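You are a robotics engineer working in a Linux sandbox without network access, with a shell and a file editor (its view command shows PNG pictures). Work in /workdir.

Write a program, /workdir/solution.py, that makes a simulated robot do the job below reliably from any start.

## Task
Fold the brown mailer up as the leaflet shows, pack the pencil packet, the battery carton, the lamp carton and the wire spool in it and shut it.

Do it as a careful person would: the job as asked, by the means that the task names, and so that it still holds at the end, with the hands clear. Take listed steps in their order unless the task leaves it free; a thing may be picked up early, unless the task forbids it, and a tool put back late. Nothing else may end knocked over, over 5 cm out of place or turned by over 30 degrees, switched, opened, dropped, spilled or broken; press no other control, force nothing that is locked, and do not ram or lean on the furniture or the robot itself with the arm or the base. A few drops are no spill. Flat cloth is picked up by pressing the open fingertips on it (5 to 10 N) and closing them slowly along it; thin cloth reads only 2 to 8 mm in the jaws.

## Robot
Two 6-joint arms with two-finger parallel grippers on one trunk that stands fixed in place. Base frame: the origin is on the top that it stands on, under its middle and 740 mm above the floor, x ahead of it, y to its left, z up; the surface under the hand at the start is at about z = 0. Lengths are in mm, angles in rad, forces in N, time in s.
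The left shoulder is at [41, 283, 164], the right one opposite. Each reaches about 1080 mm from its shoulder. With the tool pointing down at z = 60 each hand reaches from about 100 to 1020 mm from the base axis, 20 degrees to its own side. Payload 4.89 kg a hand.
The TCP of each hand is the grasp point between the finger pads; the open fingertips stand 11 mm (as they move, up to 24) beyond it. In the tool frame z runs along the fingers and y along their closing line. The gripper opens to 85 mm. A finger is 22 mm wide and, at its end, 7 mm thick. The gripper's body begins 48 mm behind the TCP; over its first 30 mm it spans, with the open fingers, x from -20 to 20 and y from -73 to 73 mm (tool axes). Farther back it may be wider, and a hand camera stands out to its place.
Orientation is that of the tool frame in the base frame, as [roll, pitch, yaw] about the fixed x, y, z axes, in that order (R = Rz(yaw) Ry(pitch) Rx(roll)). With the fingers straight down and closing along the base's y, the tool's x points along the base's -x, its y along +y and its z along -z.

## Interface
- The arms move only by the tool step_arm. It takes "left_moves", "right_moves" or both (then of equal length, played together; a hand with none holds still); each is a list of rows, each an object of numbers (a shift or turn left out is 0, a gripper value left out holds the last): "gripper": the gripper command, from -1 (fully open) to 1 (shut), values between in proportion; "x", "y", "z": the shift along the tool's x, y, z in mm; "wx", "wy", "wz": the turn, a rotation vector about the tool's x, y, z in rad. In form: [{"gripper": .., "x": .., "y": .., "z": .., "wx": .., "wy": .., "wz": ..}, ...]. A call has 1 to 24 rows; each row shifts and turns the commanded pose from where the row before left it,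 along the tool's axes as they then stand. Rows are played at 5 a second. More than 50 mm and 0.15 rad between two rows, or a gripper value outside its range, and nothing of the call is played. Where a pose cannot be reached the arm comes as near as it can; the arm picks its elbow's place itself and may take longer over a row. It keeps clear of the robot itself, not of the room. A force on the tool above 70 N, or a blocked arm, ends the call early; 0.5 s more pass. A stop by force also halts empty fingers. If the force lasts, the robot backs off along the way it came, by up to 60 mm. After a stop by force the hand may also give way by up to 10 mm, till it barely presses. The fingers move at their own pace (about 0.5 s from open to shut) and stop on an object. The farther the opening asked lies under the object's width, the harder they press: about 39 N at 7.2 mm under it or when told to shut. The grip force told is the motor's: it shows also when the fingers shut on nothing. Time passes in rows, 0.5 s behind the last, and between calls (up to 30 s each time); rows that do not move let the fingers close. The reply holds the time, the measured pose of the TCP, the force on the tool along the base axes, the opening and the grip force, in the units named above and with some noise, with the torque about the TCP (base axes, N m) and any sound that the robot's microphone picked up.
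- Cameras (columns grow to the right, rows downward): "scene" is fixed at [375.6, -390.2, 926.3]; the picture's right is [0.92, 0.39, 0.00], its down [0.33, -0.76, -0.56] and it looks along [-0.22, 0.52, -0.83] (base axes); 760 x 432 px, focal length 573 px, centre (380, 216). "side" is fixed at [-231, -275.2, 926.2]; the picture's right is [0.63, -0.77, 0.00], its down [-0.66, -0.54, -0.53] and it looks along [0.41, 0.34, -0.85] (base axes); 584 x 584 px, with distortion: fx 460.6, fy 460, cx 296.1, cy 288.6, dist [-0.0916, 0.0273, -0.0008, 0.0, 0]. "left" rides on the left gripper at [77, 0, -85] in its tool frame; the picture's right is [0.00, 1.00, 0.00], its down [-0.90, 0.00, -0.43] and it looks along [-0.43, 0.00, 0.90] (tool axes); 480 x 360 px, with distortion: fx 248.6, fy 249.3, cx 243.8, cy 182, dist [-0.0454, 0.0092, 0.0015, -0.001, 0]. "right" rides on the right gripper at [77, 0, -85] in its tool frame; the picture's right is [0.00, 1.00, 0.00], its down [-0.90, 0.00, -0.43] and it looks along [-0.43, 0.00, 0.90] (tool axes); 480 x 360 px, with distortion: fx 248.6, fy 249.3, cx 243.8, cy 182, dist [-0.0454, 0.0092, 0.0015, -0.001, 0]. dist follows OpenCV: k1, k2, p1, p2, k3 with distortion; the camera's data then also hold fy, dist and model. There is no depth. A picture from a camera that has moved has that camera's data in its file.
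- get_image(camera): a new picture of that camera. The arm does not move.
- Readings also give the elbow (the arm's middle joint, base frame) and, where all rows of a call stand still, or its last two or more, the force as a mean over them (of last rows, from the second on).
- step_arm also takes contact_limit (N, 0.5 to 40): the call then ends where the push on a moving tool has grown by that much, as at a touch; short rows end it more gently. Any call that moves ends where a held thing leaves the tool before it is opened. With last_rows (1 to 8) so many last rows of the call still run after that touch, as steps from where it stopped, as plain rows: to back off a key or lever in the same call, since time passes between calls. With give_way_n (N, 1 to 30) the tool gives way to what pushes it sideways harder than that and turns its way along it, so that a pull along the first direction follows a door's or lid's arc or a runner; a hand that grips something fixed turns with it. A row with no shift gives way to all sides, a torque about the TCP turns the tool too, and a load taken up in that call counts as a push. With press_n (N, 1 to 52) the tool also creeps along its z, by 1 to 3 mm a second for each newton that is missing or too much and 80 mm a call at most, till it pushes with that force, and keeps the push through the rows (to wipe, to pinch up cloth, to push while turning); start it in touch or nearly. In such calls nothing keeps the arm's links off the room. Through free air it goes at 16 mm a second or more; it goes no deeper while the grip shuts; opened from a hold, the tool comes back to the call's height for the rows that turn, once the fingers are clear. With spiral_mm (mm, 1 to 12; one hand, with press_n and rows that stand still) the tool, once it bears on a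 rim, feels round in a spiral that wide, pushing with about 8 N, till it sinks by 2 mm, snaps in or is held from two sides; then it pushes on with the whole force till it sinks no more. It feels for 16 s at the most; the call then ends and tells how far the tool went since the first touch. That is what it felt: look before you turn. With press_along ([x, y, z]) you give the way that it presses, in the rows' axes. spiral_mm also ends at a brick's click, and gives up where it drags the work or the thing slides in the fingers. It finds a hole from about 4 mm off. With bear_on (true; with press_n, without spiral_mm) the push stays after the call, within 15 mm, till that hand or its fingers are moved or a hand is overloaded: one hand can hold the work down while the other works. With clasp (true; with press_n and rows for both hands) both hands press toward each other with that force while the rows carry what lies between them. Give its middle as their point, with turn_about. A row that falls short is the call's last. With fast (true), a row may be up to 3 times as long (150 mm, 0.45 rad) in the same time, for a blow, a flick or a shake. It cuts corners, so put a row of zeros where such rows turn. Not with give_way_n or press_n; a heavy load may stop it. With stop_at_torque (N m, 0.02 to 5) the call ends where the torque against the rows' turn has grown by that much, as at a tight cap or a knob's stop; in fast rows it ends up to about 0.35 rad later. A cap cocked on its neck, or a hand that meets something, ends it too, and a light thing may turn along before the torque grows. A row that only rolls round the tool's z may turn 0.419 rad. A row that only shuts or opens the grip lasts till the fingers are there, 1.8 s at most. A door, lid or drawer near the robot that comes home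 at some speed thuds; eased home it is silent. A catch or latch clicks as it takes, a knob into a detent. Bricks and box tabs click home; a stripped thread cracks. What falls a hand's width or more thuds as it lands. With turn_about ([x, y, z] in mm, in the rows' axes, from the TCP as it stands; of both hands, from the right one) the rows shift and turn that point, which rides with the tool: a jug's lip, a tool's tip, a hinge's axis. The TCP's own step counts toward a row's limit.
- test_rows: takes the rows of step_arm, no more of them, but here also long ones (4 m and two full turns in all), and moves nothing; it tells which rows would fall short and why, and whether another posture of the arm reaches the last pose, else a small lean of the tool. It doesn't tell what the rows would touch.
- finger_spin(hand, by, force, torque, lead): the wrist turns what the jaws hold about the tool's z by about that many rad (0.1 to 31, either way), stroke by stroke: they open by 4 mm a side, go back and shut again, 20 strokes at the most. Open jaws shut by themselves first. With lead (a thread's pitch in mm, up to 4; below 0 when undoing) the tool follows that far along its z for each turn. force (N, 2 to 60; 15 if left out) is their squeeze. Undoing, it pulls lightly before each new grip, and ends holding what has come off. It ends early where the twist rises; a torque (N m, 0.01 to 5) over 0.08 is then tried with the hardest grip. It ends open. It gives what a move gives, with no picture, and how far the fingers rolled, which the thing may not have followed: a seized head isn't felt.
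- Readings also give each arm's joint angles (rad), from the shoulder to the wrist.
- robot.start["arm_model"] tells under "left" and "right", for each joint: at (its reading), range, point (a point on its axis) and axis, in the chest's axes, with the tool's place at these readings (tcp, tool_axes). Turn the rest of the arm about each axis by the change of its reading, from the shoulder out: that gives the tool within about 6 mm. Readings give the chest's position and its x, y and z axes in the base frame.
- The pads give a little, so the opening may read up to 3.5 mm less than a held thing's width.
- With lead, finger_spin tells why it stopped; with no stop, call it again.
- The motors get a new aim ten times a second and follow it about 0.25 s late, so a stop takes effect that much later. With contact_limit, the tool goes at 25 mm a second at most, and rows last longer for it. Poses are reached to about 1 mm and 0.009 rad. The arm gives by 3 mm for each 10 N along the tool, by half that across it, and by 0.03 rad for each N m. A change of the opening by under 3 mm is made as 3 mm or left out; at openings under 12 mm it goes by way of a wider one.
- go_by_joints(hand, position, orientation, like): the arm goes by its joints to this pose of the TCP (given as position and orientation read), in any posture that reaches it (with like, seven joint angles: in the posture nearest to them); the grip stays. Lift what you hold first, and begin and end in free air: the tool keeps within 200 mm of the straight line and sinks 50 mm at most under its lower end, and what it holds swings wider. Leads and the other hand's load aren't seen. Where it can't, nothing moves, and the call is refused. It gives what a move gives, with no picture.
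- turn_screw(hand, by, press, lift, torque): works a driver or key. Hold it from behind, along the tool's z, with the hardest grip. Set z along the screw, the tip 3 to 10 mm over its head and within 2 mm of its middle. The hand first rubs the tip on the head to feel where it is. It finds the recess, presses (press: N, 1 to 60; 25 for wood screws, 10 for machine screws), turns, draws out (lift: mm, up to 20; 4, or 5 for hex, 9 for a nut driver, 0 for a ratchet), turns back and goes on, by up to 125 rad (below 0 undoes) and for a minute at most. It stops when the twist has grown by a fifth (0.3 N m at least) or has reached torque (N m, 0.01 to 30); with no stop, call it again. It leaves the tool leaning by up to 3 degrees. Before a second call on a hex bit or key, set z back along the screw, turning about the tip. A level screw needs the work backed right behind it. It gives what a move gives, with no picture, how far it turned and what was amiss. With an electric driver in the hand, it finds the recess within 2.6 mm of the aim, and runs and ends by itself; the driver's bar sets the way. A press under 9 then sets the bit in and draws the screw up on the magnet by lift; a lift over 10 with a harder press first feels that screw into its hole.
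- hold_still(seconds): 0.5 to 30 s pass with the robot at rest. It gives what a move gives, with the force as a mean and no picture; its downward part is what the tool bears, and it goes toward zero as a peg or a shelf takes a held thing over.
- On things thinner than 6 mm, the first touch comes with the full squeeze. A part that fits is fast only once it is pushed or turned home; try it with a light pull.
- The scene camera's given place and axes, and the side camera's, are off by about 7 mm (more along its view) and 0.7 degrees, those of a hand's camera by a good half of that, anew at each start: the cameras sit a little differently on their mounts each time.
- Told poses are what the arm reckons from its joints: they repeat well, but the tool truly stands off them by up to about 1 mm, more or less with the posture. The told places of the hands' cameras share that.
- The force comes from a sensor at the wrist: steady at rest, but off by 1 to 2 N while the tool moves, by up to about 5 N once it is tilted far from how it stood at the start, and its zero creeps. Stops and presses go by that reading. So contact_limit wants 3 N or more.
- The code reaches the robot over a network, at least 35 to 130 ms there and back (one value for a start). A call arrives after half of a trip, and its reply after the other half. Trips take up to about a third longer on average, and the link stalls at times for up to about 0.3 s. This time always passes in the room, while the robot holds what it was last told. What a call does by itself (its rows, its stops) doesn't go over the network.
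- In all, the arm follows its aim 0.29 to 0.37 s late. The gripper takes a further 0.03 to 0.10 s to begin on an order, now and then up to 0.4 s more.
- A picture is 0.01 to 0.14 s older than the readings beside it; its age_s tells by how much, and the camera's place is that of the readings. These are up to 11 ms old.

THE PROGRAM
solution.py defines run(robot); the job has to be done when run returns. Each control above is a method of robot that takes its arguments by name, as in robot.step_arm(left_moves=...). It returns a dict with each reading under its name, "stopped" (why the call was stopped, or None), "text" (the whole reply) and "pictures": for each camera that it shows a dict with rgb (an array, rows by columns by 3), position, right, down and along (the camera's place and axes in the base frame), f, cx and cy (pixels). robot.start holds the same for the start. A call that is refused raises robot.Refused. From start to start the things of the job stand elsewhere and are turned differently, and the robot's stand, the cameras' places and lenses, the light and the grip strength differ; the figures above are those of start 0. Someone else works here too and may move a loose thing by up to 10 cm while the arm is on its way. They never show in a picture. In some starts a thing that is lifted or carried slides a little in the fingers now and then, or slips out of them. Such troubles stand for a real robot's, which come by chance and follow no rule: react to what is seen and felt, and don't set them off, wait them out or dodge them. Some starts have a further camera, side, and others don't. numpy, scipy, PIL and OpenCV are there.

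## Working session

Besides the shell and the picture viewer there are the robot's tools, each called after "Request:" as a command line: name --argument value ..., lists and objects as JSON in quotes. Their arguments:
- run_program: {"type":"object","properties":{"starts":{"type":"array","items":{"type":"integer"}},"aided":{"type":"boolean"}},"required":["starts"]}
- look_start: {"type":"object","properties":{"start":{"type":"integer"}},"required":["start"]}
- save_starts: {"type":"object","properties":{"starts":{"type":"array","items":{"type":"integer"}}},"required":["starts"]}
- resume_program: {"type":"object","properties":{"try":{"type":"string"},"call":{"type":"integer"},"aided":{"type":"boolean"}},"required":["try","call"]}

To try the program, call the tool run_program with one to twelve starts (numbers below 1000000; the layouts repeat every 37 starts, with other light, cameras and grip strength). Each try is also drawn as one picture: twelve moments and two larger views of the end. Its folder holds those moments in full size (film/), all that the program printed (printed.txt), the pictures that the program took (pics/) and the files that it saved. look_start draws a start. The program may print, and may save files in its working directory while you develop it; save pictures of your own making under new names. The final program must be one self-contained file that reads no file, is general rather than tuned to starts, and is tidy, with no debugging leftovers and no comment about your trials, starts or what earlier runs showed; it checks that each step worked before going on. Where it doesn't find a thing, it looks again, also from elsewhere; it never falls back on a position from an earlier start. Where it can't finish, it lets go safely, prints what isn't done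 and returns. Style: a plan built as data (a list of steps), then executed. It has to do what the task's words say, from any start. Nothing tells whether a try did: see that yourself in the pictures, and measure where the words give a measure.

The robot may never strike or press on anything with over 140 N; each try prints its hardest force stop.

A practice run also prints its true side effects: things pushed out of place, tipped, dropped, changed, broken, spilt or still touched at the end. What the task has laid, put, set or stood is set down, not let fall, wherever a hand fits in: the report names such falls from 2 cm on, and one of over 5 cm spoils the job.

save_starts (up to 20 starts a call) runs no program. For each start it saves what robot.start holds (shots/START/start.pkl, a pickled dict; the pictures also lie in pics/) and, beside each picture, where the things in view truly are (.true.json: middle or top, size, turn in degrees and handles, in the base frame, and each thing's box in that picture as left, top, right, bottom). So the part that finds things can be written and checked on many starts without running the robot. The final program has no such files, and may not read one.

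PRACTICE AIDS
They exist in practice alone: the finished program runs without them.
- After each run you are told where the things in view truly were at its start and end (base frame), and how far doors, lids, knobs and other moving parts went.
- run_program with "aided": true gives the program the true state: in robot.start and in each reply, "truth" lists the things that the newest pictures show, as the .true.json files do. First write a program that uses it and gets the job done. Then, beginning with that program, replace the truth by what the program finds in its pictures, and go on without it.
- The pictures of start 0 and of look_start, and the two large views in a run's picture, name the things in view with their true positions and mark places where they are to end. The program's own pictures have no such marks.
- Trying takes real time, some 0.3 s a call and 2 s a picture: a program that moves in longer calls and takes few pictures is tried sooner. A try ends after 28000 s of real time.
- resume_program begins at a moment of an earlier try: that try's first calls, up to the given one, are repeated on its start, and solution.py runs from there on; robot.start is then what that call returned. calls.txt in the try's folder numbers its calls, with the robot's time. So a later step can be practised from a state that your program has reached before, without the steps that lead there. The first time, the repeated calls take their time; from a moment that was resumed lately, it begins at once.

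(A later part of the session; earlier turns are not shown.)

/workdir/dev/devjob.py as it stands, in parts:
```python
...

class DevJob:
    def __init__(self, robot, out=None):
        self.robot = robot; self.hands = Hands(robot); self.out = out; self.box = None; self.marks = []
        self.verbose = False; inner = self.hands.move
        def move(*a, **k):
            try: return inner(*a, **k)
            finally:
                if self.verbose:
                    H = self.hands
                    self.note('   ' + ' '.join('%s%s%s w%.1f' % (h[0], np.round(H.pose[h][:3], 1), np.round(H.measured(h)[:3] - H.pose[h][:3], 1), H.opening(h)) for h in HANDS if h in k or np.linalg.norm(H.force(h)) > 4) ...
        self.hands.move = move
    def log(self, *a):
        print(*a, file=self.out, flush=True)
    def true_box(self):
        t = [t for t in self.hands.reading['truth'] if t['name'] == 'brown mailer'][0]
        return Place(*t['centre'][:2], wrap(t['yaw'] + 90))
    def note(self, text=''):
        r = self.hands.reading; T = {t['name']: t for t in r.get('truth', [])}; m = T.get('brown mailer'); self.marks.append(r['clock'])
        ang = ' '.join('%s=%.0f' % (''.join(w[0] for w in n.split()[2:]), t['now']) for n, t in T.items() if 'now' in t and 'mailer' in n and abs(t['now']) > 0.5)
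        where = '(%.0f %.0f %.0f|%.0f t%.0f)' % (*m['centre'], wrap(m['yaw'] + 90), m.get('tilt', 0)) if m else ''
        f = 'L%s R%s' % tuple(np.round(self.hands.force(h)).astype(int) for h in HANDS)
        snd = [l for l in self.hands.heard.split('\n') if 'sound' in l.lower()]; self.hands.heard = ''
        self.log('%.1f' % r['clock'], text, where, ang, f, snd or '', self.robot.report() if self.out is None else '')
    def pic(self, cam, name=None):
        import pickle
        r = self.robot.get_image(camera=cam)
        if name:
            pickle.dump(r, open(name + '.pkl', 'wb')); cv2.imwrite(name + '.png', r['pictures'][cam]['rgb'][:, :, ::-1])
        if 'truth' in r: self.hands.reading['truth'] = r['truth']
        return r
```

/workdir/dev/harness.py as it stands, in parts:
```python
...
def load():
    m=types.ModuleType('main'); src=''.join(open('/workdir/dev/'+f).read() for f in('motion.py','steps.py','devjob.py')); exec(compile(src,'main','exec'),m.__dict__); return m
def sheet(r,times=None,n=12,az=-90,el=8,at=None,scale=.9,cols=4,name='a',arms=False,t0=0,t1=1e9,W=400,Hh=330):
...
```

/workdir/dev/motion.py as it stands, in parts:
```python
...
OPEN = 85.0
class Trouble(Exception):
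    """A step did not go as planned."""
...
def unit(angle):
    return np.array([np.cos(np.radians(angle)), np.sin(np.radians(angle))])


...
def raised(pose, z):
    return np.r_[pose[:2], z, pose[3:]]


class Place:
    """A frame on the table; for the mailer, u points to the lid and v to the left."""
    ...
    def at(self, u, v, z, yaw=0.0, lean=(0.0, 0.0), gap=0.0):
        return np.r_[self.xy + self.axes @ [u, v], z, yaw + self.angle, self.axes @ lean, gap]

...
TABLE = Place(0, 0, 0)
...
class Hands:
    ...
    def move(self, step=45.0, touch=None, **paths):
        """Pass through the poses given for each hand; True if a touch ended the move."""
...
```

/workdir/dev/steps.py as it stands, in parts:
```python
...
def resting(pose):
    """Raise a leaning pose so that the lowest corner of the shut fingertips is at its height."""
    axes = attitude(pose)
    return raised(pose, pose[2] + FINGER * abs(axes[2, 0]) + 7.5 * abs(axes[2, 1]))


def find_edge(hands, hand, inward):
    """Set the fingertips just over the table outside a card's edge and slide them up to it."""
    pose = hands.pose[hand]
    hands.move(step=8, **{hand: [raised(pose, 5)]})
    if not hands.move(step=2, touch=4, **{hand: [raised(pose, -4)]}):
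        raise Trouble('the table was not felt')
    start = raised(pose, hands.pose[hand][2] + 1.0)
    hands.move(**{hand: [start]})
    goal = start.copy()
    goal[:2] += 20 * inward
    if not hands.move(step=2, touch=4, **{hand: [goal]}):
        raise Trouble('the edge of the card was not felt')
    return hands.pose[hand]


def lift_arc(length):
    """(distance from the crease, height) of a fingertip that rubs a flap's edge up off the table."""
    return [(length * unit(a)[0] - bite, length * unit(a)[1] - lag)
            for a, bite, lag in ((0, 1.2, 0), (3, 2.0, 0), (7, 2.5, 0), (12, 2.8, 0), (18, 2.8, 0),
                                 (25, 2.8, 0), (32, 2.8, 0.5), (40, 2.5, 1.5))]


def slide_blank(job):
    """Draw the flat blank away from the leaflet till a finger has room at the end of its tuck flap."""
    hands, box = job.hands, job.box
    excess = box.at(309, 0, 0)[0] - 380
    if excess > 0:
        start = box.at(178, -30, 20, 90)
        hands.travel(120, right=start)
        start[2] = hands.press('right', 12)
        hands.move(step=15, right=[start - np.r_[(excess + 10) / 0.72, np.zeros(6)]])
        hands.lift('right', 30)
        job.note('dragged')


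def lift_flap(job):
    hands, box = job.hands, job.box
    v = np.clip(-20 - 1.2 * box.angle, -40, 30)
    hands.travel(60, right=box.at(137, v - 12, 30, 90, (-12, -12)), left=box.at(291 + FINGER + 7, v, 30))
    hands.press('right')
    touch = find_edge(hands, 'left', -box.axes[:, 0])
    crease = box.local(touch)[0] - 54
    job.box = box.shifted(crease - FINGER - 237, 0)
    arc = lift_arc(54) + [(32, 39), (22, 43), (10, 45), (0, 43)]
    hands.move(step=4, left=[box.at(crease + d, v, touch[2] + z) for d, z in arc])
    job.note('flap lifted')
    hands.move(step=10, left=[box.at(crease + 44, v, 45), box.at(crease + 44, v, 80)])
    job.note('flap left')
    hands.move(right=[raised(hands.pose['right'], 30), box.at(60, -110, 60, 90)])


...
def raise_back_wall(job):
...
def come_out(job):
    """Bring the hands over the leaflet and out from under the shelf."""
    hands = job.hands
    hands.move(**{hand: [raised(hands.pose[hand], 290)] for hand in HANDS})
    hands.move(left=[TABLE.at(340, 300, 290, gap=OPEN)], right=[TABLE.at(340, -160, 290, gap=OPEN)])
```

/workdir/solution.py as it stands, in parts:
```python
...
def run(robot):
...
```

View /workdir/start0/pics/000_scene.png

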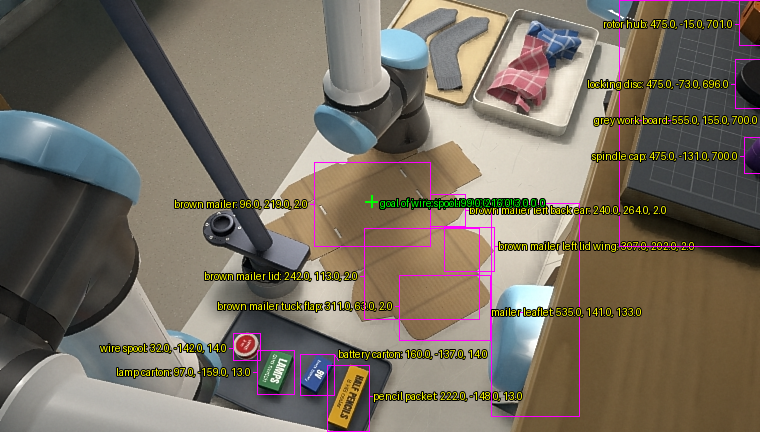

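View /workdir/runs/016_start2/film.png

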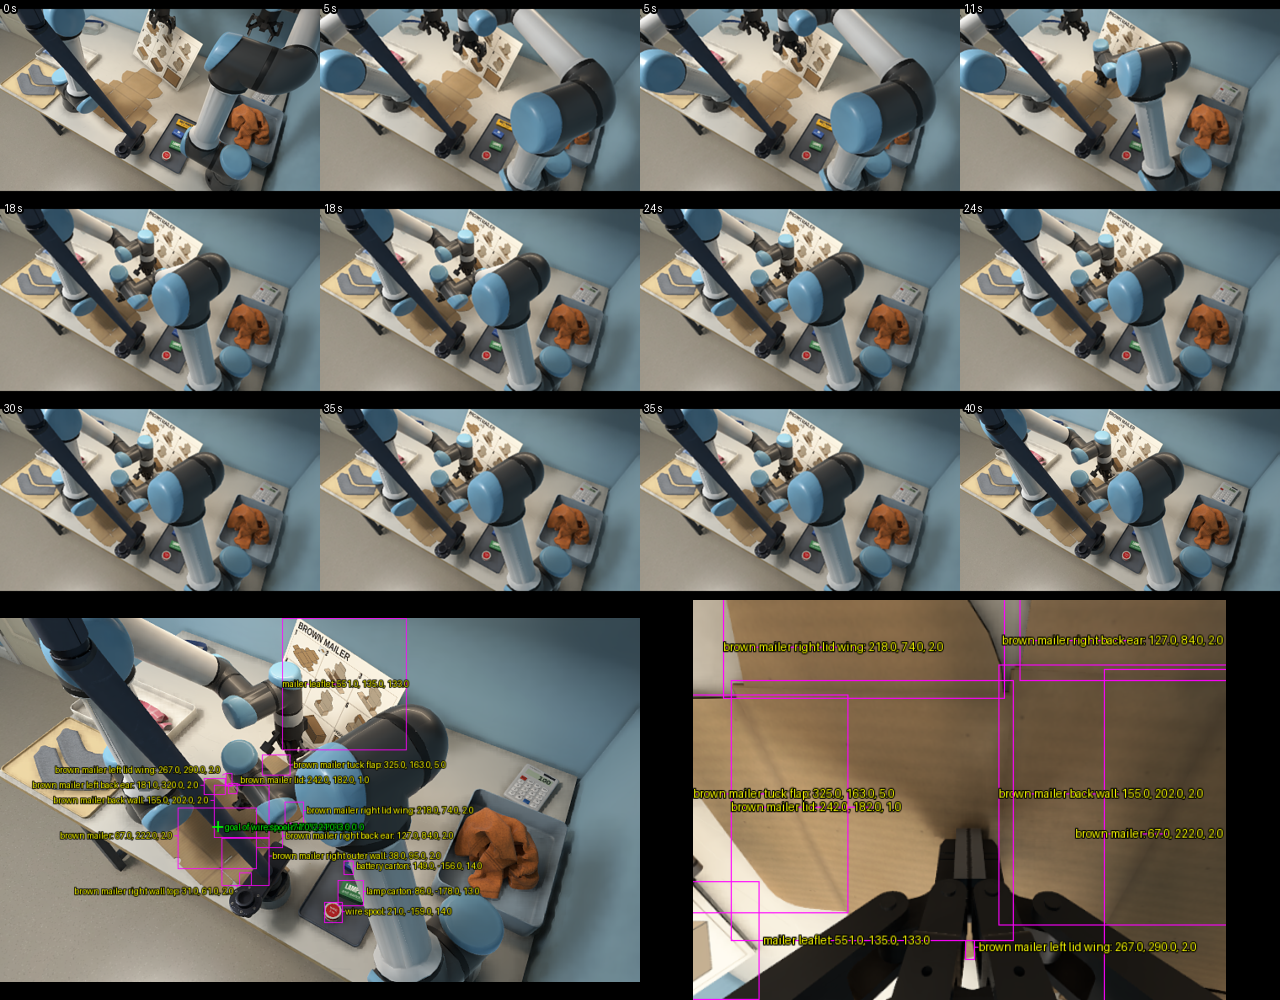

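```bash
cd /workdir; ls tmp | head -80; cat runs/007_start2/log.txt 2>/dev/null | head -40 || true; ls runs/007_start2 runs/016_start2; cat runs/016_start2/log.txt; cat dev/base1.py
```

```text
a.png
a2.png
b.png
back.st
sc0.png
sc12.png
sc18.png
sc6.png
2.2 l p [329.7 200.3 339.5] err [-0.3  0.3 -0.5] [-0.1 -0.4  0. ] FL [ 0.3  0.1 -0.1] FR [ 0.  -0.2 -0.1] w 0.0  
4.6 r p [ 329.2 -200.1  329.9] err [-0.8 -0.1 -0.1] [ 0.  -0.2 -0. ] FL [ 0.4  0.2 -0.3] FR [0.2 0.2 0. ] w 0.0  
8.0 l p [348.4 261.7  51.3] err [ 0.2 -0.5 -0.2] [-0.3 -0.   0. ] FL [-0.7  0.9  0.7] FR [ 0.7 -0.3 -0.3] w 0.0  
10.5 l p [348.4 261.9  29.4] err [ 0.2 -0.3  7.9] [-0.1 -0.1  0.1] FL [-1.1  0.6  2.2] FR [ 0.5 -0.2 -0.3] w 0.0 stopped in row 10 (left hand): the force on the tool changed 
12.3 l p [348.8 260.9  28.4] err None None FL [-5.8  7.8 24.4] FR [ 0.6 -0.2 -0.1] w 0.0  
15.3 r p [320.8  23.6  54.1] err [-0.6 -0.2  0.1] [ 0.1  0.  -0.1] FL [-5.6  7.4 24.1] FR [ 0.5 -0.1  0.5] w 0.0  
16.3 r p [321.1  23.6  24.9] err [-0.3 -0.2  0.4] [ 0.3 -0.  -0.1] FL [-5.6  7.6 24.2] FR [0.4 0.  0. ] w 0.0  
18.1 r p [322.1  29.6  25.2] err [ -2.1 -12.    0.7] [ 0.2 -0.  -0.1] FL [-5.6  7.4 24.2] FR [ 0.  -1.5 -0.2] w 0.0 stopped in row 6 (right hand): the force on the tool changed 
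v0 -142.17142427874748
21.3 r p [325.8  52.9  69.1] err [-0.4 -1.6  1.4] [-0.4 -0.3 -0.1] FL [-5.3  7.2 24.3] FR [-1.4 -7.4  7. ] w 0.0  
   PIC None ([159.0, 209.0, 2.0], -99.0, 0) {'rlw': 55.4}
23.8 r p [318.7   3.1  29.3] err [ 0.4 -0.2  0.1] [-0.3 -0.1 -0.2] FL [-5.4  7.3 24. ] FR [ 1.2 -2.5  0.4] w 0.0  
   PIC a ([159.0, 209.0, 2.0], -99.0, 0) {'rlw': 24.2}
26.4 r p [325.3  49.   48.1] err [-0.1 -0.3 -0.3] [-0.2 -0.2  0.1] FL [-5.3  6.9 24.5] FR [ 0.5 -4.2 -2.5] w 0.0  
27.5 r p [325.3  49.   48.2] err None None FL [-5.3  6.8 24.7] FR [ 0.7 -4.1 -2.2] w 0.0  
   PIC f60 ([159.0, 209.0, 3.0], -99.0, 1) {'llw': 0.7, 'rlw': 58.9, 'lbe': 0.7, 'low': 0.6}
30.0 r p [318.9   8.6  27.2] err [-0.1  0.4  0. ] [-0.1 -0.1 -0.1] FL [-5.1  6.7 24.4] FR [ 1.3 -2.8 -0.8] w 0.0  
   PIC None ([159.0, 209.0, 2.0], -99.0, 0) {'llw': 0.7, 'rlw': 29.5, 'lbe': 0.8}
33.1 r p [327.3  62.5  58.4] err [-0.2 -0.4 -0.4] [-0.3 -0.1  0.1] FL [-4.7  6.8 24.5] FR [ 1.1 -3.4 -2.2] w 0.0  
34.2 r p [327.4  62.7  58.4] err None None FL [-4.9  6.8 24.5] FR [ 0.6 -3.5 -1.8] w 0.0  
   PIC f75 ([159.0, 209.0, 2.0], -99.0, 0) {'llw': 0.8, 'rlw': 75.0, 'lbe': 0.9, 'low': 0.7}
37.1 r p [319.2   9.   27.5] err [0.2 0.8 0.3] [-0.2  0.  -0.1] FL [-4.7  6.1 24.3] FR [ 1.1 -2.5 -0.5] w 0.0  
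   PIC None ([159.0, 209.0, 2.0], -99.0, 0) {'llw': 0.8, 'rlw': 38.4, 'lbe': 0.9, 'low': 0.7}
40.6 r p [329.8  78.6  64.9] err [-0.1 -0.1 -0.3] [-0.2 -0.1 -0.1] FL [-4.4  6.  24.3] FR [-0.2 -2.2 -0.5] w 0.0  
41.7 r p [329.9  78.7  64.8] err None None FL [-4.3  6.1 24.1] FR [-0.8 -2.1  0.1] w 0.0  
   PIC f90 ([159.0, 209.0, 2.0], -99.0, 0) {'llw': 0.8, 'rlw': 92.1, 'lbe': 0.9, 'low': 0.6}
45.0 r p [318.8   9.1  27.6] err [-0.2  0.9  0.4] [-0.1 -0.  -0.1] FL [-4.5  5.9 24. ] FR [ 1.1 -3.  -0.8] w 0.0  
   PIC None ([159.0, 209.0, 2.0], -99.0, 0) {'llw': 0.8, 'rlw': 48.1, 'lbe': 0.9, 'low': 0.6}
   PIC None ([159.0, 209.0, 2.0], -99.0, 0) {'llw': 0.8, 'rlw': 48.1, 'lbe': 0.9}
69.5 r p [332.   93.5  66.6] err [-0.2  0.1  0.1] [-0.2 -0.1  0. ] FL [-3.7  4.5 24.1] FR [ 0.1 -1.6 -0.1] w 0.0  
70.6 r p [332.1  93.5  66.6] err None None FL [-3.9  4.8 24.3] FR [ 0.  -0.9  0.5] w 0.0  
   PIC f105 ([159.0, 209.0, 2.0], -99.0, 0) {'llw': 0.8, 'rlw': 107.1, 'lbe': 0.9}
74.3 r p [318.9   9.3  28. ] err [-0.1  1.1  0.8] [-0.  -0.3  0. ] FL [-3.8  4.5 24.1] FR [ 1.3 -2.4 -0.5] w 0.0  
   PIC None ([159.0, 209.0, 2.0], -99.0, 0) {'llw': 0.8, 'rlw': 56.9, 'lbe': 0.9}
78.6 r p [334.2 104.2  63.3] err [0.4 0.6 0.7] [-0.3 -0.   0.1] FL [-3.7  4.4 24.2] FR [ 0.2 -1.8  0.8] w 0.0  
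79.7 r p [334.2 104.2  63.3] err None None FL [-3.7  4.3 24.1] FR [ 0.8 -1.   0.8] w 0.0  
   PIC f120 ([159.0, 209.0, 2.0], -99.0, 0) {'llw': 0.8, 'rlw': 122.4, 'lbe': 0.9}
83.8 r p [319.    9.7  27.9] err [-0.   1.5  0.7] [-0.2  0.  -0.1] FL [-3.6  4.2 24.3] FR [ 1.3 -2.1 -0.3] w 0.0  
   PIC None ([159.0, 209.0, 2.0], -99.0, 0) {'llw': 0.8, 'rlw': 66.2, 'lbe': 0.9}
   PIC None ([159.0, 209.0, 2.0], -99.0, 0) {'llw': 0.8, 'rlw': 66.1, 'lbe': 0.9}
runs/007_start2:
a.pkl
a.png
calls.txt
f105.pkl
f105.png
f120.pkl
f120.png
f135.pkl
f135.png
f150.pkl
f150.png
f165.pkl
f165.png
f60.pkl
f60.png
f75.pkl
f75.png
f90.pkl
f90.png
film
film.png
log.txt
pics
printed.txt
solution.py

runs/016_start2:
a.pkl
a.png
calls.txt
film
film.png
log.txt
pics
printed.txt
solution.py
5.4 start (158 210 2|-9 t0)  L[1 0 0] R[0 0 0]  
15.7 dragged (68 222 2|-13 t0)  L[0 0 0] R[0 0 0]  
23.9    l[368.  147.6   5. ][ 0.2 -0.2  0.5] w0.0 r[197.7 174.6  -3.5][0.1 0.6 8.3] w0.0  (68 222 2|-13 t0)  L[-1  0  0] R[ 0 -5 20]  
26.9    r[197.7 174.6  -3.5][0.3 0.7 8.3] w0.0  (68 222 2|-13 t0)  L[-1  1  1] R[ 0 -6 22]  
26.9    l[368.1 147.2  -0. ][-0.1  0.   0. ] w0.0 r[197.7 174.6  -3.5][0.3 0.7 8.3] w0.0  (68 222 2|-13 t0)  L[-1  1  1] R[ 0 -6 22]  
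27.9    l[368.  147.6   1. ][-0.5  0.7  0.2] w0.0 r[197.7 174.6  -3.5][0.3 0.7 8.3] w0.0  (68 222 2|-13 t0)  L[0 1 0] R[ 0 -5 22]  
31.0    r[197.7 174.6  -3.5][0.  1.  8.5] w0.0  (67 222 2|-13 t0) tf=1 L[0 0 0] R[-1 -3 21]  
31.0    l[363.2 149.    1.5][ 0.2 -0.1  0.1] w0.0 r[197.7 174.6  -3.5][0.  1.  8.5] w0.0  (67 222 2|-13 t0) tf=1 L[0 0 0] R[-1 -3 21]  
32.0    l[362.  149.    1.5][ 1.  -0.5 -0.3] w0.0 r[197.7 174.6  -3.5][0.  1.  8.4] w0.0  (67 222 2|-13 t0) tf=1 L[ 4 -1  0] R[-1 -2 21]  
33.0    l[361.1 149.2   4.3][ 1.8 -0.4 -0.7] w0.0 r[197.7 174.6  -3.5][0.  1.  8.4] w0.0  (67 222 2|-13 t0) tf=3 L[ 5  0 -1] R[-1 -2 21]  
34.0    l[360.3 149.4   8.1][ 2.2 -0.8 -0.1] w0.0 r[197.7 174.6  -3.5][0.  1.  8.5] w0.0  (67 222 2|-13 t0) tf=7 L[ 7 -1 -2] R[-1 -3 22]  
35.2    l[359.3 149.6  12.7][ 2.8 -0.4 -0.4] w0.0 r[197.7 174.6  -3.5][-0.1  1.   8.7] w0.0  (67 222 2|-13 t0) tf=9 l=1 L[ 8 -1 -2] R[-2 -2 22]  
36.4    l[357.8 150.   18.2][ 3.4 -0.9 -0.1] w0.0 r[197.7 174.6  -3.5][-0.2  1.1  8.9] w0.0  (67 222 2|-13 t0) tf=11 l=2 L[ 8 -1 -2] R[-2 -3 24]  
37.6    l[355.5 150.5  24.3][ 4.4 -0.6  0.1] w0.0 r[197.7 174.6  -3.5][-0.6  1.   8.9] w0.0  (67 222 2|-13 t0) tf=16 l=3 L[12 -1 -2] R[-2 -3 24]  
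38.8    l[352.4 151.2  29.6][ 0.1 -0.1 -0.5] w0.0 r[197.7 174.6  -3.5][-0.4  1.   8.3] w0.0  (67 222 2|-13 t0) tf=6 L[0 1 0] R[-2 -3 23]  
40.0    l[348.4 152.1  34.7][ 0.3  0.2 -0.5] w0.0 r[197.7 174.6  -3.5][-0.4  1.   8.3] w0.0  (67 222 2|-13 t0) tf=6 L[0 1 0] R[-2 -2 23]  
import numpy as np, cv2, pickle
from scipy.spatial.transform import Rotation as Rot
np.set_printoptions(precision=1,suppress=True,linewidth=200)
LOG=open('log.txt','w')
def log(*a): print(*a,file=LOG,flush=True)
def rpy(o): return Rot.from_euler('xyz',o).as_matrix()
def rv(w): return Rot.from_rotvec(w).as_matrix()
def pose(r,h): return np.array(r[h+'_position'],float), rpy(r[h+'_orientation'])
def frame(z,y):
    z=np.array(z,float); z/=np.linalg.norm(z); y=np.array(y,float); y-=z*(y@z); y/=np.linalg.norm(y)
    return np.column_stack([np.cross(y,z),y,z])
def framex(z,x):
    z=np.array(z,float); return frame(z,np.cross(z,x))
def camR(along,down):
    a=np.array(along,float); a/=np.linalg.norm(a); d=np.array(down,float); d-=a*(d@a); d/=np.linalg.norm(d)
    C=np.column_stack([np.cross(d,a),d,a])
    Ct=np.column_stack([[0,1,0],[-0.9035,0,-0.4286],[-0.4286,0,0.9035]])
    return Rot.from_matrix(C@Ct.T).as_matrix()
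D=frame([0,0,-1],[0,1,0])
def interp(p0,R0,p1,R1,step=45,turn=0.14):
    w=Rot.from_matrix(R0.T@R1).as_rotvec()
    n=int(max(1,np.ceil(np.linalg.norm(p1-p0)/step),np.ceil(np.linalg.norm(w)/turn)))
    return [(p0+(p1-p0)*(i+1)/n,R0@rv(w*(i+1)/n)) for i in range(n)]
def row(a,b):
    d=a[1].T@(b[0]-a[0]); w=Rot.from_matrix(a[1].T@b[1]).as_rotvec()
    return {k:float(v) for k,v in zip(('x','y','z','wx','wy','wz'),np.r_[d,w])}
class B:
    def __init__(s,robot):
        s.robot=robot; s.r=robot.start; s.cmd={h:pose(s.r,h) for h in ('left','right')}; s.useCmd=True
    def path(s,h,way,grip=None,step=45,turn=0.14,**kw):
        cur=s.cmd[h] if s.useCmd else pose(s.r,h); P=[cur]
        for p,R in way: P+=interp(*P[-1],np.array(p,float),R,step,turn)
        rows=[row(a,b) for a,b in zip(P,P[1:])]
        if grip is not None: rows[0]['gripper']=grip
        for i in range(0,len(rows),24):
            s.r=s.robot.step_arm(**{h+'_moves':rows[i:i+24]},**kw)
            if s.r['stopped']: break
        s.cmd[h]=pose(s.r,h) if s.r['stopped'] else P[-1]
        s.rep(h,P[-1]); return s.r
    def rep(s,h,T=None):
        p1,R1=pose(s.r,h)
        log(f"{s.r['clock']:.1f}",h[0],'p',p1,'err',None if T is None else (p1-T[0]),None if T is None else np.degrees(Rot.from_matrix(R1@T[1].T).as_rotvec()),'FL',np.array(s.r['left_force']),'FR',np.array(s.r['right_force']),'w',s.r[h+'_gripper_width'],(s.r['stopped'] or '')[:60],[l for l in s.r['text'].split('\n') if 'sound' in l or 'hear' in l] or '')
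    def go(s,h,p,R,grip=None,**kw): return s.path(h,[(p,R)],grip,**kw)
    def pic(s,cam,name=None):
        r=s.robot.get_image(camera=cam)
        if name:
            pickle.dump(r,open(name+'.pkl','wb')); cv2.imwrite(name+'.png',r['pictures'][cam]['rgb'][:,:,::-1])
        T={t['name']:t for t in r.get('truth',[])}
        m=T.get('brown mailer')
        log('   PIC',name,(m['centre'],m['yaw'],m['tilt']) if m else '',{''.join(w[0] for w in n.split()[2:]) if len(n.split())>3 else 'lid':t['now'] for n,t in T.items() if 'now' in t and 'mailer' in n and abs(t['now'])>0.5})
        s.T=T
        return r
class Box:
    def __init__(s,x,y,psi):
        s.o=np.array([x,y,0.]); s.R=rv([0,0,np.radians(psi)])
    def p(s,u,v,z): return s.o+s.R@np.array([u,v,z],float)
    def d(s,u,v,z): return s.R@np.array([u,v,z],float)
```

```bash
cd /workdir; ls runs/00[1-6]*; ls pics | head; cat runs/007_start2/solution.py | tail -50
```

```text
runs/002_start0:
blank0.pkl
blank0.png
blank1.pkl
blank1.png
calls.txt
film
film.png
leaf0.pkl
leaf0.png
leaf1.pkl
leaf1.png
leaf2.pkl
leaf2.png
leaf3.pkl
leaf3.png
leaf4.pkl
leaf4.png
leaf5.pkl
leaf5.png
leaf6.pkl
leaf6.png
pics
printed.txt
sc.pkl
sc.png
solution.py

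runs/003_start2:
blank0.pkl
blank0.png
blank1.pkl
blank1.png
blank2.pkl
blank2.png
blank3.pkl
blank3.png
blank4.pkl
blank4.png
blank5.pkl
blank5.png
blank6.pkl
blank6.png
blank7.pkl
blank7.png
blank8.pkl
blank8.png
blank9.pkl
blank9.png
calls.txt
film
film.png
g0.pkl
g0.png
g1.pkl
g1.png
g2.pkl
g2.png
g3.pkl
g3.png
g4.pkl
g4.png
pics
printed.txt
shut.pkl
shut.png
solution.py

runs/004_start2:
a0.pkl
a0.png
a1.pkl
a1.png
a2.pkl
a2.png
a3.pkl
a3.png
a4.pkl
a4.png
b1.pkl
b1.png
b2.pkl
b2.png
b3.pkl
b3.png
b4.pkl
b4.png
calls.txt
film
film.png
log.txt
pics
printed.txt
solution.py

runs/005_start2:
calls.txt
f105.pkl
f105.png
f120.pkl
f120.png
f135.pkl
f135.png
f150.pkl
f150.png
f45.pkl
f45.png
f60.pkl
f60.png
f90.pkl
f90.png
film
film.png
log.txt
pics
printed.txt
solution.py

runs/006_start2:
calls.txt
f105.pkl
f105.png
f120.pkl
f120.png
f135.pkl
f135.png
f150.pkl
f150.png
f45.pkl
f45.png
f60.pkl
f60.png
f90.pkl
f90.png
film
film.png
log.txt
pics
printed.txt
solution.py
        if grip is not None: rows[0]['gripper']=grip
        for i in range(0,len(rows),24):
            s.r=s.robot.step_arm(**{h+'_moves':rows[i:i+24]},**kw)
            if s.r['stopped']: break
        s.cmd[h]=pose(s.r,h) if s.r['stopped'] else P[-1]
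        s.rep(h,P[-1]); return s.r
    def rep(s,h,T=None):
        p1,R1=pose(s.r,h)
        log(f"{s.r['clock']:.1f}",h[0],'p',p1,'err',None if T is None else (p1-T[0]),None if T is None else np.degrees(Rot.from_matrix(R1@T[1].T).as_rotvec()),'FL',np.array(s.r['left_force']),'FR',np.array(s.r['right_force']),'w',s.r[h+'_gripper_width'],(s.r['stopped'] or '')[:60],[l for l in s.r['text'].split('\n') if 'sound' in l or 'hear' in l] or '')
    def go(s,h,p,R,grip=None,**kw): return s.path(h,[(p,R)],grip,**kw)
    def pic(s,cam,name=None):
        r=s.robot.get_image(camera=cam)
        if name:
            pickle.dump(r,open(name+'.pkl','wb')); cv2.imwrite(name+'.png',r['pictures'][cam]['rgb'][:,:,::-1])
        T={t['name']:t for t in r.get('truth',[])}
        m=T.get('brown mailer')
        log('   PIC',name,(m['centre'],m['yaw'],m['tilt']) if m else '',{''.join(w[0] for w in n.split()[2:]) if len(n.split())>3 else 'lid':t['now'] for n,t in T.items() if 'now' in t and 'mailer' in n and abs(t['now'])>0.5})
        s.T=T
        return r
class Box:
    def __init__(s,x,y,psi):
        s.o=np.array([x,y,0.]); s.R=rv([0,0,np.radians(psi)])
    def p(s,u,v,z): return s.o+s.R@np.array([u,v,z],float)
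    def d(s,u,v,z): return s.R@np.array([u,v,z],float)
def run(robot):
    b=B(robot); X=Box(158,210,-8.8)
    b.path('left',[([540,160,340],D),([330,200,340],D)],grip=1)
    b.go('right',[330,-200,330],D,grip=1)
    def tip(v,z,al=90):
        al=np.radians(al); zz=np.array([0,np.cos(al),-np.sin(al)]); R=framex(zz,[0,-1,-0.01])
        return X.p(*(np.array([190,v,z])-24*zz+11*R[:,0])),X.R@R
    def arc(a,r,al): a=np.radians(a); return tip(-87-r*np.cos(a)-1.5*np.sin(a),1.5+r*np.sin(a)-1.5*np.cos(a),al)
    RL=X.R@framex([0,-0.5,-1],[0,1,0])
    b.go('left',X.p(180,70,30)-RL[:,2]*24,RL)
    b.go('left',X.p(180,70,0)-RL[:,2]*24,RL,contact_limit=4,step=3)
    b.r=robot.step_arm(left_moves=[{}]*5,press_n=25,bear_on=True); b.rep('left')
    b.go('right',*tip(-148,30))
    b.go('right',*tip(-148,0.5))
    b.go('right',*tip(-130,0.5),contact_limit=4,step=2)
    p0,_=pose(b.r,'right'); v0=(X.R.T@(p0-X.o))[1]+11; log('v0',v0)
    r=-87-v0-3
    b.path('right',[tip(-87-r*np.cos(a),1+r*np.sin(a)) for a in np.radians(np.arange(0,56,5))]); b.pic('right')
    b.path('right',[tip(-130,55),tip(-155,55),tip(-155,20,45)]); b.pic('right','a')
    for a in (60,75,90,105,120,135,150,165):
        W=[tip(-150,18,45),tip(-125,18,45)]+[arc(x,42,max(45,min(90,x-10))) for x in np.arange(30,a+1,7.5)]
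        b.path('right',W,step=12); b.r=robot.hold_still(seconds=0.5); b.rep('right'); b.pic('right',f'f{a}')
        b.path('right',W[::-1],step=15); b.pic('right')
        if a in (90,120): b.r=robot.hold_still(seconds=20); b.pic('right')
    b.r=robot.hold_still(seconds=10); b.pic('right')
    b.r=robot.hold_still(seconds=30); b.pic('right')
```

View /workdir/runs/002_start0/leaf0.png

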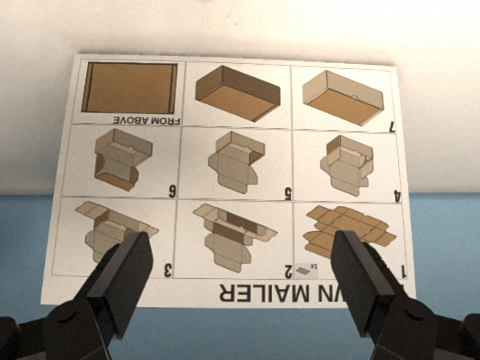

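View /workdir/runs/003_start2/blank0.png

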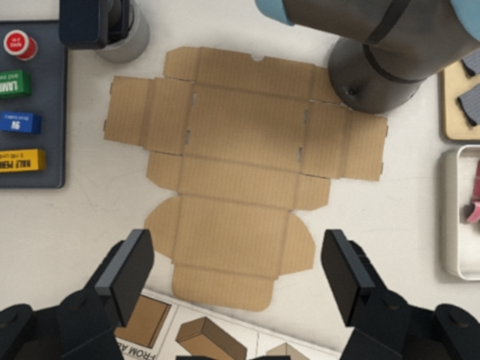

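```bash
cd /workdir/dev; python - <<'E'
import re
s=open('steps.py').read()
a=s.index('def find_edge'); b=s.index('def slide_blank')
s=s[:a]+'''def find_edge(hands, hand, inward):
    """Feel for the table outside a card's edge, then for the edge; gives the pose that touches both."""
    pose = hands.pose[hand]
    hands.move(step=8, **{hand: [raised(pose, 5)]})
    if not hands.move(step=2, touch=4, **{hand: [raised(pose, -4)]}):
        raise Trouble('the table was not felt')
    table = hands.pose[hand][2]
    start = raised(pose, table + 1.0)
    hands.move(**{hand: [start]})
    goal = start.copy()
    goal[:2] += 20 * inward
    if not hands.move(step=2, touch=4, **{hand: [goal]}):
        raise Trouble('the edge of the card was not felt')
    return raised(hands.pose[hand], table)


def lift_arc(length, bite=3.0, top=45):
    """(distance from the crease, height) of a fingertip that rubs a flap's edge up off the table."""
    grip = [(length + 1, 0.5), (length + 1, -0.6), (length - bite, -0.6)]
    return grip + [tuple((length - bite) * unit(angle)) for angle in np.arange(5, top + 1, 5)]


'''+s[b:]
s=s.replace("right=box.at(137, v - 12, 30, 90, (-12, -12))","right=resting(box.at(165, v, 30, 90, (-15, -12)))")
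s=s.replace("arc = lift_arc(54) + [(32, 39), (22, 43), (10, 45), (0, 43)]","arc = lift_arc(54, top=50)")
s=s.replace("hands.move(step=4, left=[box.at(crease + d","hands.move(step=6, left=[box.at(crease + d")
open('steps.py','w').write(s)
E
./mk <<'E'
come_out(job); hands.move(right=[TABLE.at(260, 60, 330, gap=OPEN)])
job.pic('right'); job.pic('side'); job.box = job.true_box(); job.note('start')
slide_blank(job); job.box = job.true_box()
job.verbose=20
lift_flap(job)
job.pic('left','a')
E
```

```text
(no output)
```

Request:
run_program --starts '[2]' --aided true

```text
start 2: the program ran to its end; ended at 38 s after 24 calls; force stops 0; side effects: none; picture: runs/017_start2/film.png
truly, at the start (base frame, mm): brown mailer middle [158.0, 210.0, 2.0], turned -99.0 degrees; pencil packet middle [211.0, -168.0, 13.0], turned -87.0 degrees; brown mailer inside top [162.0, 209.0, 3.0], turned -99.0 degrees; battery carton middle [149.0, -156.0, 14.0], turned -95.0 degrees; lamp carton middle [86.0, -178.0, 13.0], turned -84.0 degrees; wire spool middle [21.0, -159.0, 14.0], turned -90.0 degrees; mailer leaflet middle [551.0, 135.0, 133.0], turned -109.0 degrees; brown mailer tuck flap middle [420.0, 169.0, 2.0], turned to -0.0 degrees (shut 90.0, open 0.0); brown mailer lid middle [335.0, 182.0, 2.0], turned to -0.0 degrees (shut 90.0, open 0.0); brown mailer left lid wing middle [353.0, 291.0, 2.0], turned to 0.0 degrees (shut 90.0, open 0.0); brown mailer right lid wing middle [319.0, 73.0, 2.0], turned to 0.0 degrees (shut 90.0, open 0.0); calculator middle [620.0, -475.0, 10.0], turned -102.0 degrees; brown mailer back wall middle [248.0, 196.0, 2.0], turned to -0.0 degrees (shut 90.0, open 0.0); brown mailer left back ear middle [265.0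, 316.0, 2.0], turned to 0.0 degrees (shut 90.0, open 0.0); brown mailer right back ear middle [227.0, 76.0, 2.0], turned to 0.0 degrees (shut 90.0, open 0.0); orange t-shirt middle [359.0, -441.0, 39.0], its own corners (two of the hem, then the upper outer ends) [[419.0, -417.0, 5.0], [368.0, -464.0, 5.0], [251.0, -430.0, 5.0], [334.0, -402.0, 5.0]], the middle of its top edge [343.0, -419.0, 80.0], 17% lying open
truly, at the end (base frame, mm): brown mailer middle [71.0, 224.0, 2.0], turned -104.0 degrees; pencil packet middle [211.0, -168.0, 13.0], turned -87.0 degrees; brown mailer inside top [75.0, 223.0, 3.0], turned -104.0 degrees; battery carton middle [149.0, -156.0, 14.0], turned -95.0 degrees; lamp carton middle [86.0, -178.0, 13.0], turned -84.0 degrees; wire spool middle [21.0, -159.0, 14.0], turned -90.0 degrees; brown mailer right back ear middle [128.0, 84.0, 2.0], turned to 0.2 degrees (shut 90.0, open 0.0); brown mailer tuck flap middle [326.0, 159.0, 11.0], turned to 19.0 degrees (shut 90.0, open 0.0); brown mailer right outer wall middle [39.0, 98.0, 2.0], turned to 0.0 degrees (shut 90.0, open 0.0); brown mailer right wall top middle [30.0, 64.0, 2.0], turned to 0.0 degrees (shut 90.0, open 0.0); brown mailer right inner wall middle [22.0, 31.0, 2.0], turned to 0.0 degrees (shut 90.0, open 0.0); brown mailer back wall middle [159.0, 201.0, 2.0], turned to -0.0 degrees (shut 90.0, open 0.0); brown mailer right lid wing middle [218.0, 72.0, 2.0], turned to 0.2 degrees (shut 90.0, open 0.0); brown mailer lid middle [245.0, 179.0, 2.0], turned to 0.0 degrees (shut 90.0, open 0.0); brown mailer right front ear middle [-45.0, 129.0, 2.0], turned to 0.0 degrees (shut 90.0, open 0.0); mailer leaflet middle [551.0, 135.0, 133.0], turned -109.0 degrees
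truly, parts that move: brown mailer tuck flap turns from 90 (shut) to 0 (open) degrees: -0 at the start, -0 to 46.6 on the way, 19 at the end; brown mailer lid turns from 90 (shut) to 0 (open) degrees: -0 at the start, -0 to -0 on the way, 0 at the end; brown mailer left lid wing turns from 90 (shut) to 0 (open) degrees: 0 at the start, 0 to 0.3 on the way, 0.3 at the end; brown mailer right lid wing turns from 90 (shut) to 0 (open) degrees: 0 at the start, 0 to 0.2 on the way, 0.2 at the end; brown mailer back wall turns from 90 (shut) to 0 (open) degrees: -0 at the start, -0 to -0 on the way, -0 at the end; brown mailer left back ear turns from 90 (shut) to 0 (open) degrees: 0 at the start, 0 to 0.3 on the way, 0.3 at the end; brown mailer right back ear turns from 90 (shut) to 0 (open) degrees: 0 at the start, 0 to 0.2 on the way, 0.2 at the end; brown mailer left outer wall turns from 90 (shut) to 0 (open) degrees: -0 at the start, -0 to -0 on the way, 0 at the end
```

```bash
/workdir/dev/L
```

```text
5.4 start (158 210 2|-9 t0)  L[0 0 0] R[1 0 0]  
15.5 dragged (72 224 2|-14 t0)  L[1 0 0] R[0 0 0]  
18.1    l[371.  146.1  30. ][ 0.2 -0.   0.6] w0.0 r[231.3 181.   34.2][0.2 0.5 0.7] w0.0  (72 224 2|-14 t0)  L[0 1 0] R[1 0 0]  
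19.7    r[231.3 181.    5.2][0.5 0.3 0.9] w0.0  (72 224 2|-14 t0)  L[0 1 0] R[ 0 -2  2]  
21.1    r[231.3 181.   -1.3][0.2 0.6 6.4] w0.0  (72 224 2|-14 t0)  L[0 1 1] R[ 0 -4 14]  
22.1    r[231.3 181.   -3.5][0.3 0.5 8.5] w0.0  (72 224 2|-14 t0)  L[0 0 0] R[-1 -5 19]  
23.7    l[371.  146.1   5. ][0.4 0.1 0.6] w0.0 r[231.3 181.   -3.5][0.3 0.5 8.4] w0.0  (72 224 2|-14 t0)  L[0 0 0] R[-1 -5 19]  
26.8    r[231.3 181.   -3.5][0.3 0.8 8.4] w0.0  (72 224 2|-14 t0)  L[0 0 1] R[ 1 -4 20]  
26.8    l[371.1 146.2   0.3][0. 0. 0.] w0.0 r[231.3 181.   -3.5][0.3 0.8 8.4] w0.0  (72 224 2|-14 t0)  L[0 0 1] R[ 1 -4 20]  
27.8    l[371.  146.1   1.3][0.2 0.3 0. ] w0.0 r[231.3 181.   -3.5][0.3 0.8 8.4] w0.0  (72 224 2|-14 t0)  L[0 0 0] R[ 1 -4 20]  
30.8    r[231.3 181.   -3.5][0.  0.6 8.5] w0.0  (71 224 2|-14 t0) tf=1 L[0 0 0] R[-2 -3 20]  
30.8    l[366.1 147.6   1.6][ 0.3 -0.1  0.1] w0.0 r[231.3 181.   -3.5][0.  0.6 8.5] w0.0  (71 224 2|-14 t0) tf=1 L[0 0 0] R[-2 -3 20]  
34.2    l[345.4 152.5  39.4][ 4.  -0.9  1.7] w0.0 r[231.3 181.   -3.5][-0.   0.8  8.5] w0.0  (71 224 2|-14 t0) tf=47 L[ 9 -2  4] R[-2 -3 20]  
34.2 flap lifted (71 224 2|-14 t0) tf=47 L[ 9 -2  4] R[-2 -3 20]  
36.2    l[356.3 149.8  80. ][ 0.   0.1 -0.6] w0.0 r[231.3 181.   -3.5][-0.   0.8  8.5] w0.0  (71 224 2|-14 t0) tf=19 L[0 0 0] R[-2 -2 21]  
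36.2 flap left (71 224 2|-14 t0) tf=19 L[0 0 0] R[-2 -2 21]  
38.0    r[103.6 102.8  60. ][ 0.6 -0.7 -0.8] w0.0  (71 224 2|-14 t0) tf=19 L[0 0 0] R[ 0  0 -1]  
```

```bash
cd /workdir/dev; python - <<'E'
s=open('steps.py').read()
a=s.index('def slide_blank')
s=s[:a]+'''def push_arc(length, top):
    """(distance from the crease, height) of a fingertip that gets behind a lifted flap and pushes it over."""
    behind = [(length + 5, 0.8 * length), (length + 5, 5)]
    rising = [length * unit(angle) - (1, 13) for angle in (20, 28, 36, 44, 52)]
    radius = 0.72 * length
    over = [radius * unit(angle) + 1.5 * unit(angle - 90) + (0, 1.5) for angle in np.linspace(90, top, int(top - 80) // 10 + 1)]
    return behind + rising + [(0.4 * length, radius - 3)] + over


'''+s[a:]
a=s.index("    job.note('flap lifted')"); b=s.index("    job.note('flap left')")
s=s[:a]+'''    job.note('flap lifted')
    hands.move(step=12, left=[box.at(crease + d, v, z) for d, z in push_arc(54, 100)])
    job.note('flap pushed')
    hands.move(step=15, left=[box.at(crease + 44, v, 45), box.at(crease + 44, v, 80)])
'''+s[b:]
open('steps.py','w').write(s)
s=open('devjob.py').read()
s=s.replace('''class DevJob:
    def __init__(self, robot, out=None):
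        self.robot = robot;''','''class Counter:
    def __init__(self, robot): self._r = robot; self.calls = 0; self.start = robot.start; self.Refused = robot.Refused
    def __getattr__(self, name):
        f = getattr(self._r, name)
        def call(*a, **k):
            self.calls += name != 'report'
            return f(*a, **k)
        return call


class DevJob:
    def check(self, name):
        st = dict(calls=self.robot.calls, pose={h: p.tolist() for h, p in self.hands.pose.items()}, box=[*self.box.xy.tolist(), self.box.angle])
        if self.out: open(name + '.state', 'w').write(repr(st)); self.log('CHECK', name, 'call', self.robot.calls)
    def resume(self, st):
        self.robot.calls = st['calls']; self.hands.pose = {h: np.array(p) for h, p in st['pose'].items()}; self.box = Place(*st['box'])
    def __init__(self, robot, out=None):
        robot = Counter(robot)
        self.robot = robot;''')
open('devjob.py','w').write(s)
E
cat > mk <<'E'
#!/bin/bash
# usage: mk [run-number state-name] < body of run()
cd /workdir/dev; { cat motion.py steps.py devjob.py; echo; echo; echo 'def run(robot):'; echo "    job = DevJob(robot, open('log.txt', 'w')); hands = job.hands"
if [ -n "$1" ]; then echo "    job.resume($(cat ../runs/$1*/$2.state))"; fi
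echo '    try:'; sed 's/^/        /'; echo '    except Trouble as e:'; echo "        job.log('TROUBLE', e); job.note('trouble')"; } > ../solution.py
E
./mk <<'E'
come_out(job); hands.move(right=[TABLE.at(260, 60, 330, gap=OPEN)])
job.pic('right'); job.pic('side'); job.box = job.true_box(); job.note('start')
slide_blank(job); job.box = job.true_box()
lift_flap(job); job.check('flap')
raise_back_wall(job); job.check('back')
job.pic('left','a')
E
```

```text
(no output)
```

Request:
run_program --starts '[2]' --aided true

```text
start 2: the program ran to its end; ended at 90 s after 51 calls; force stops 0; side effects: kit box is still touched; picture: runs/018_start2/film.png
truly, at the start (base frame, mm): brown mailer middle [158.0, 210.0, 2.0], turned -99.0 degrees; pencil packet middle [211.0, -168.0, 13.0], turned -87.0 degrees; brown mailer inside top [162.0, 209.0, 3.0], turned -99.0 degrees; battery carton middle [149.0, -156.0, 14.0], turned -95.0 degrees; lamp carton middle [86.0, -178.0, 13.0], turned -84.0 degrees; wire spool middle [21.0, -159.0, 14.0], turned -90.0 degrees; mailer leaflet middle [551.0, 135.0, 133.0], turned -109.0 degrees; brown mailer tuck flap middle [420.0, 169.0, 2.0], turned to -0.0 degrees (shut 90.0, open 0.0); brown mailer lid middle [335.0, 182.0, 2.0], turned to -0.0 degrees (shut 90.0, open 0.0); brown mailer left lid wing middle [353.0, 291.0, 2.0], turned to 0.0 degrees (shut 90.0, open 0.0); brown mailer right lid wing middle [319.0, 73.0, 2.0], turned to 0.0 degrees (shut 90.0, open 0.0); calculator middle [620.0, -475.0, 10.0], turned -102.0 degrees; brown mailer back wall middle [248.0, 196.0, 2.0], turned to -0.0 degrees (shut 90.0, open 0.0); brown mailer left back ear middle [265.0, 316.0, 2.0], turned to 0.0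 degrees (shut 90.0, open 0.0); brown mailer right back ear middle [227.0, 76.0, 2.0], turned to 0.0 degrees (shut 90.0, open 0.0); orange t-shirt middle [359.0, -441.0, 39.0], its own corners (two of the hem, then the upper outer ends) [[419.0, -417.0, 5.0], [368.0, -464.0, 5.0], [251.0, -430.0, 5.0], [334.0, -402.0, 5.0]], the middle of its top edge [343.0, -419.0, 80.0], 17% lying open
truly, at the end (base frame, mm): brown mailer middle [219.0, 205.0, 2.0], turned -102.0 degrees; pencil packet middle [211.0, -168.0, 13.0], turned -87.0 degrees; brown mailer inside top [223.0, 204.0, 3.0], turned -102.0 degrees; battery carton middle [149.0, -156.0, 14.0], turned -95.0 degrees; lamp carton middle [86.0, -178.0, 13.0], turned -84.0 degrees; wire spool middle [21.0, -159.0, 14.0], turned -90.0 degrees; brown mailer front wall middle [131.0, 223.0, 2.0], turned to 1.0 degrees (shut 90.0, open 0.0); brown mailer right outer wall middle [192.0, 78.0, 2.0], turned to 0.2 degrees (shut 90.0, open 0.0); brown mailer right front ear middle [107.0, 105.0, 2.0], turned to 0.0 degrees (shut 90.0, open 0.0); brown mailer tuck flap middle [353.0, 176.0, 153.0], turned to -14.9 degrees (shut 90.0, open 0.0); brown mailer back wall middle [307.0, 186.0, 7.0], turned to 9.8 degrees (shut 90.0, open 0.0); brown mailer right wall top middle [185.0, 43.0, 2.0], turned to 0.0 degrees (shut 90.0, open 0.0); brown mailer right back ear middle [281.0, 68.0, 7.0], turned to 0.2 degrees (shut 90.0, open 0.0); brown mailer lid middle [341.0, 179.0, 70.0], turned to 76.7 degrees (shut 90.0, open 0.0); brown mailer left outer wall middle [246.0, 332.0, 2.0], turned to 0.0 degrees (shut 90.0, open 0.0); brown mailer right inner wall middle [178.0, 10.0, 2.0], turned to 0.0 degrees (shut 90.0, open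 0.0)
truly, parts that move: brown mailer tuck flap turns from 90 (shut) to 0 (open) degrees: -0 at the start, -62.2 to 93.4 on the way, -14.9 at the end; brown mailer lid turns from 90 (shut) to 0 (open) degrees: -0 at the start, -0.1 to 138.4 on the way, 76.7 at the end; brown mailer left lid wing turns from 90 (shut) to 0 (open) degrees: 0 at the start, -4.9 to 0.3 on the way, -1.3 at the end; brown mailer right lid wing turns from 90 (shut) to 0 (open) degrees: 0 at the start, -5 to 0.3 on the way, -1.3 at the end; brown mailer back wall turns from 90 (shut) to 0 (open) degrees: -0 at the start, -0 to 52.1 on the way, 9.8 at the end; brown mailer left back ear turns from 90 (shut) to 0 (open) degrees: 0 at the start, 0 to 0.1 on the way, 0.1 at the end; brown mailer right back ear turns from 90 (shut) to 0 (open) degrees: 0 at the start, 0 to 0.2 on the way, 0.2 at the end; brown mailer left outer wall turns from 90 (shut) to 0 (open) degrees: -0 at the start, -0 to 0.1 on the way, 0 at the end
```

```bash
/workdir/dev/L; tail -30 $(ls -d /workdir/runs/* | tail -1)/calls.txt | cut -c1-100 | head -12
```

```text
5.4 start (158 210 2|-9 t0)  L[0 0 0] R[1 0 0]  
15.5 dragged (67 222 2|-13 t0)  L[0 0 0] R[0 0 0]  
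34.3 flap lifted (66 222 2|-13 t0) tf=47 L[ 9 -1  4] R[-2 -4 20]  
38.7 flap pushed (66 222 2|-13 t0) tf=93 L[8 2 2] R[-2 -4 20]  
40.8 flap left (66 222 2|-13 t0) tf=46 L[0 1 0] R[-1 -4 21]  
CHECK flap call 24
50.3 flap gripped 15.3 (43 226 2|-13 t0) tf=55 L[-5  4 17] R[1 0 0]  
52.1 placed (90 206 2|-12 t0) tf=57 L[-6  4 16] R[1 0 0]  
59.8  (102 205 2|-13 t0) tf=74 l=3 bw=3 L[-7  2 -1] R[ 3  0 11]  
61.4  (138 202 2|-12 t0) tf=71 l=7 bw=10 L[-3  0 -2] R[-3 -1 14]  
62.7  (166 203 2|-12 t0) tf=61 fw=1 l=10 bw=17 L[-5  1 -4] R[-1 -1 15]  
64.1  (193 204 2|-12 t1) tf=53 fw=1 bw=25 l=10 L[-4  1 -4] R[-2 -1 17]  
65.7  (218 205 2|-12 t0) tf=44 fw=1 bw=35 l=9 L[-4  1 -6] R[-2 -1 18]  
67.1  (219 205 2|-12 t0) tf=36 fw=1 bw=45 l=9 L[ 1  0 -1] R[-2 -1 16]  
68.5  (219 205 2|-12 t0) tf=28 fw=1 bw=52 l=13 L[ 5 -1  6] R[-3 -2 17]  
69.9  (219 205 2|-12 t0) tf=11 fw=1 bw=50 l=32 L[ 3 -1  6] R[-1  0 16]  
71.3  (219 205 2|-12 t0) tf=-6 fw=1 bw=51 l=47 L[2 0 3] R[-2 -1 14]  
74.1 slid down (219 205 2|-12 t0) tf=68 fw=1 l=54 bw=30 L[0 1 3] R[-2 -1 14]  
75.5 lid gripped 3.6 (219 205 2|-12 t0) tf=-6 fw=1 bw=6 l=100 L[1 1 4] R[ 0  2 12]  
77.0  (219 205 2|-12 t0) tf=-20 fw=1 bw=10 l=106 L[1 1 4] R[-1  2 12]  
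78.6  (219 205 2|-12 t0) tf=-30 fw=1 bw=12 l=113 L[0 0 3] R[ 0  2 12]  
80.2  (219 205 2|-12 t0) tf=-40 fw=1 l=121 bw=13 L[0 0 3] R[-1  2 12]  
81.8  (219 205 2|-12 t0) tf=-48 fw=1 l=130 bw=12 L[0 1 3] R[-1  2 12]  
83.2  (219 205 2|-12 t0) tf=-54 fw=1 l=136 bw=11 rlw=-1 llw=-1 L[-1  0  6] R[-1  2 11]  
84.6  (219 205 2|-12 t0) tf=-62 fw=1 l=138 bw=13 rlw=-5 llw=-5 L[-4  2 11] R[ 0  2 12]  
88.5 back (219 205 2|-12 t0) tf=-34 fw=1 l=102 llw=-1 rlw=-1 L[-1  2  5] R[ 0  2 12]  
90.1 let go (219 205 2|-12 t0) fw=1 tf=-15 bw=10 l=77 L[-1  1  0] R[-1  2 12]  
CHECK back call 50
22 38.7 s step_arm
23 40.8 s step_arm
24 42.6 s step_arm
25 46.6 s step_arm
26 50.3 s step_arm
27 52.1 s step_arm
28 54.1 s step_arm
29 55.5 s step_arm
30 56.7 s step_arm
31 57.7 s step_arm
32 59.8 s step_arm
33 61.4 s step_arm
```

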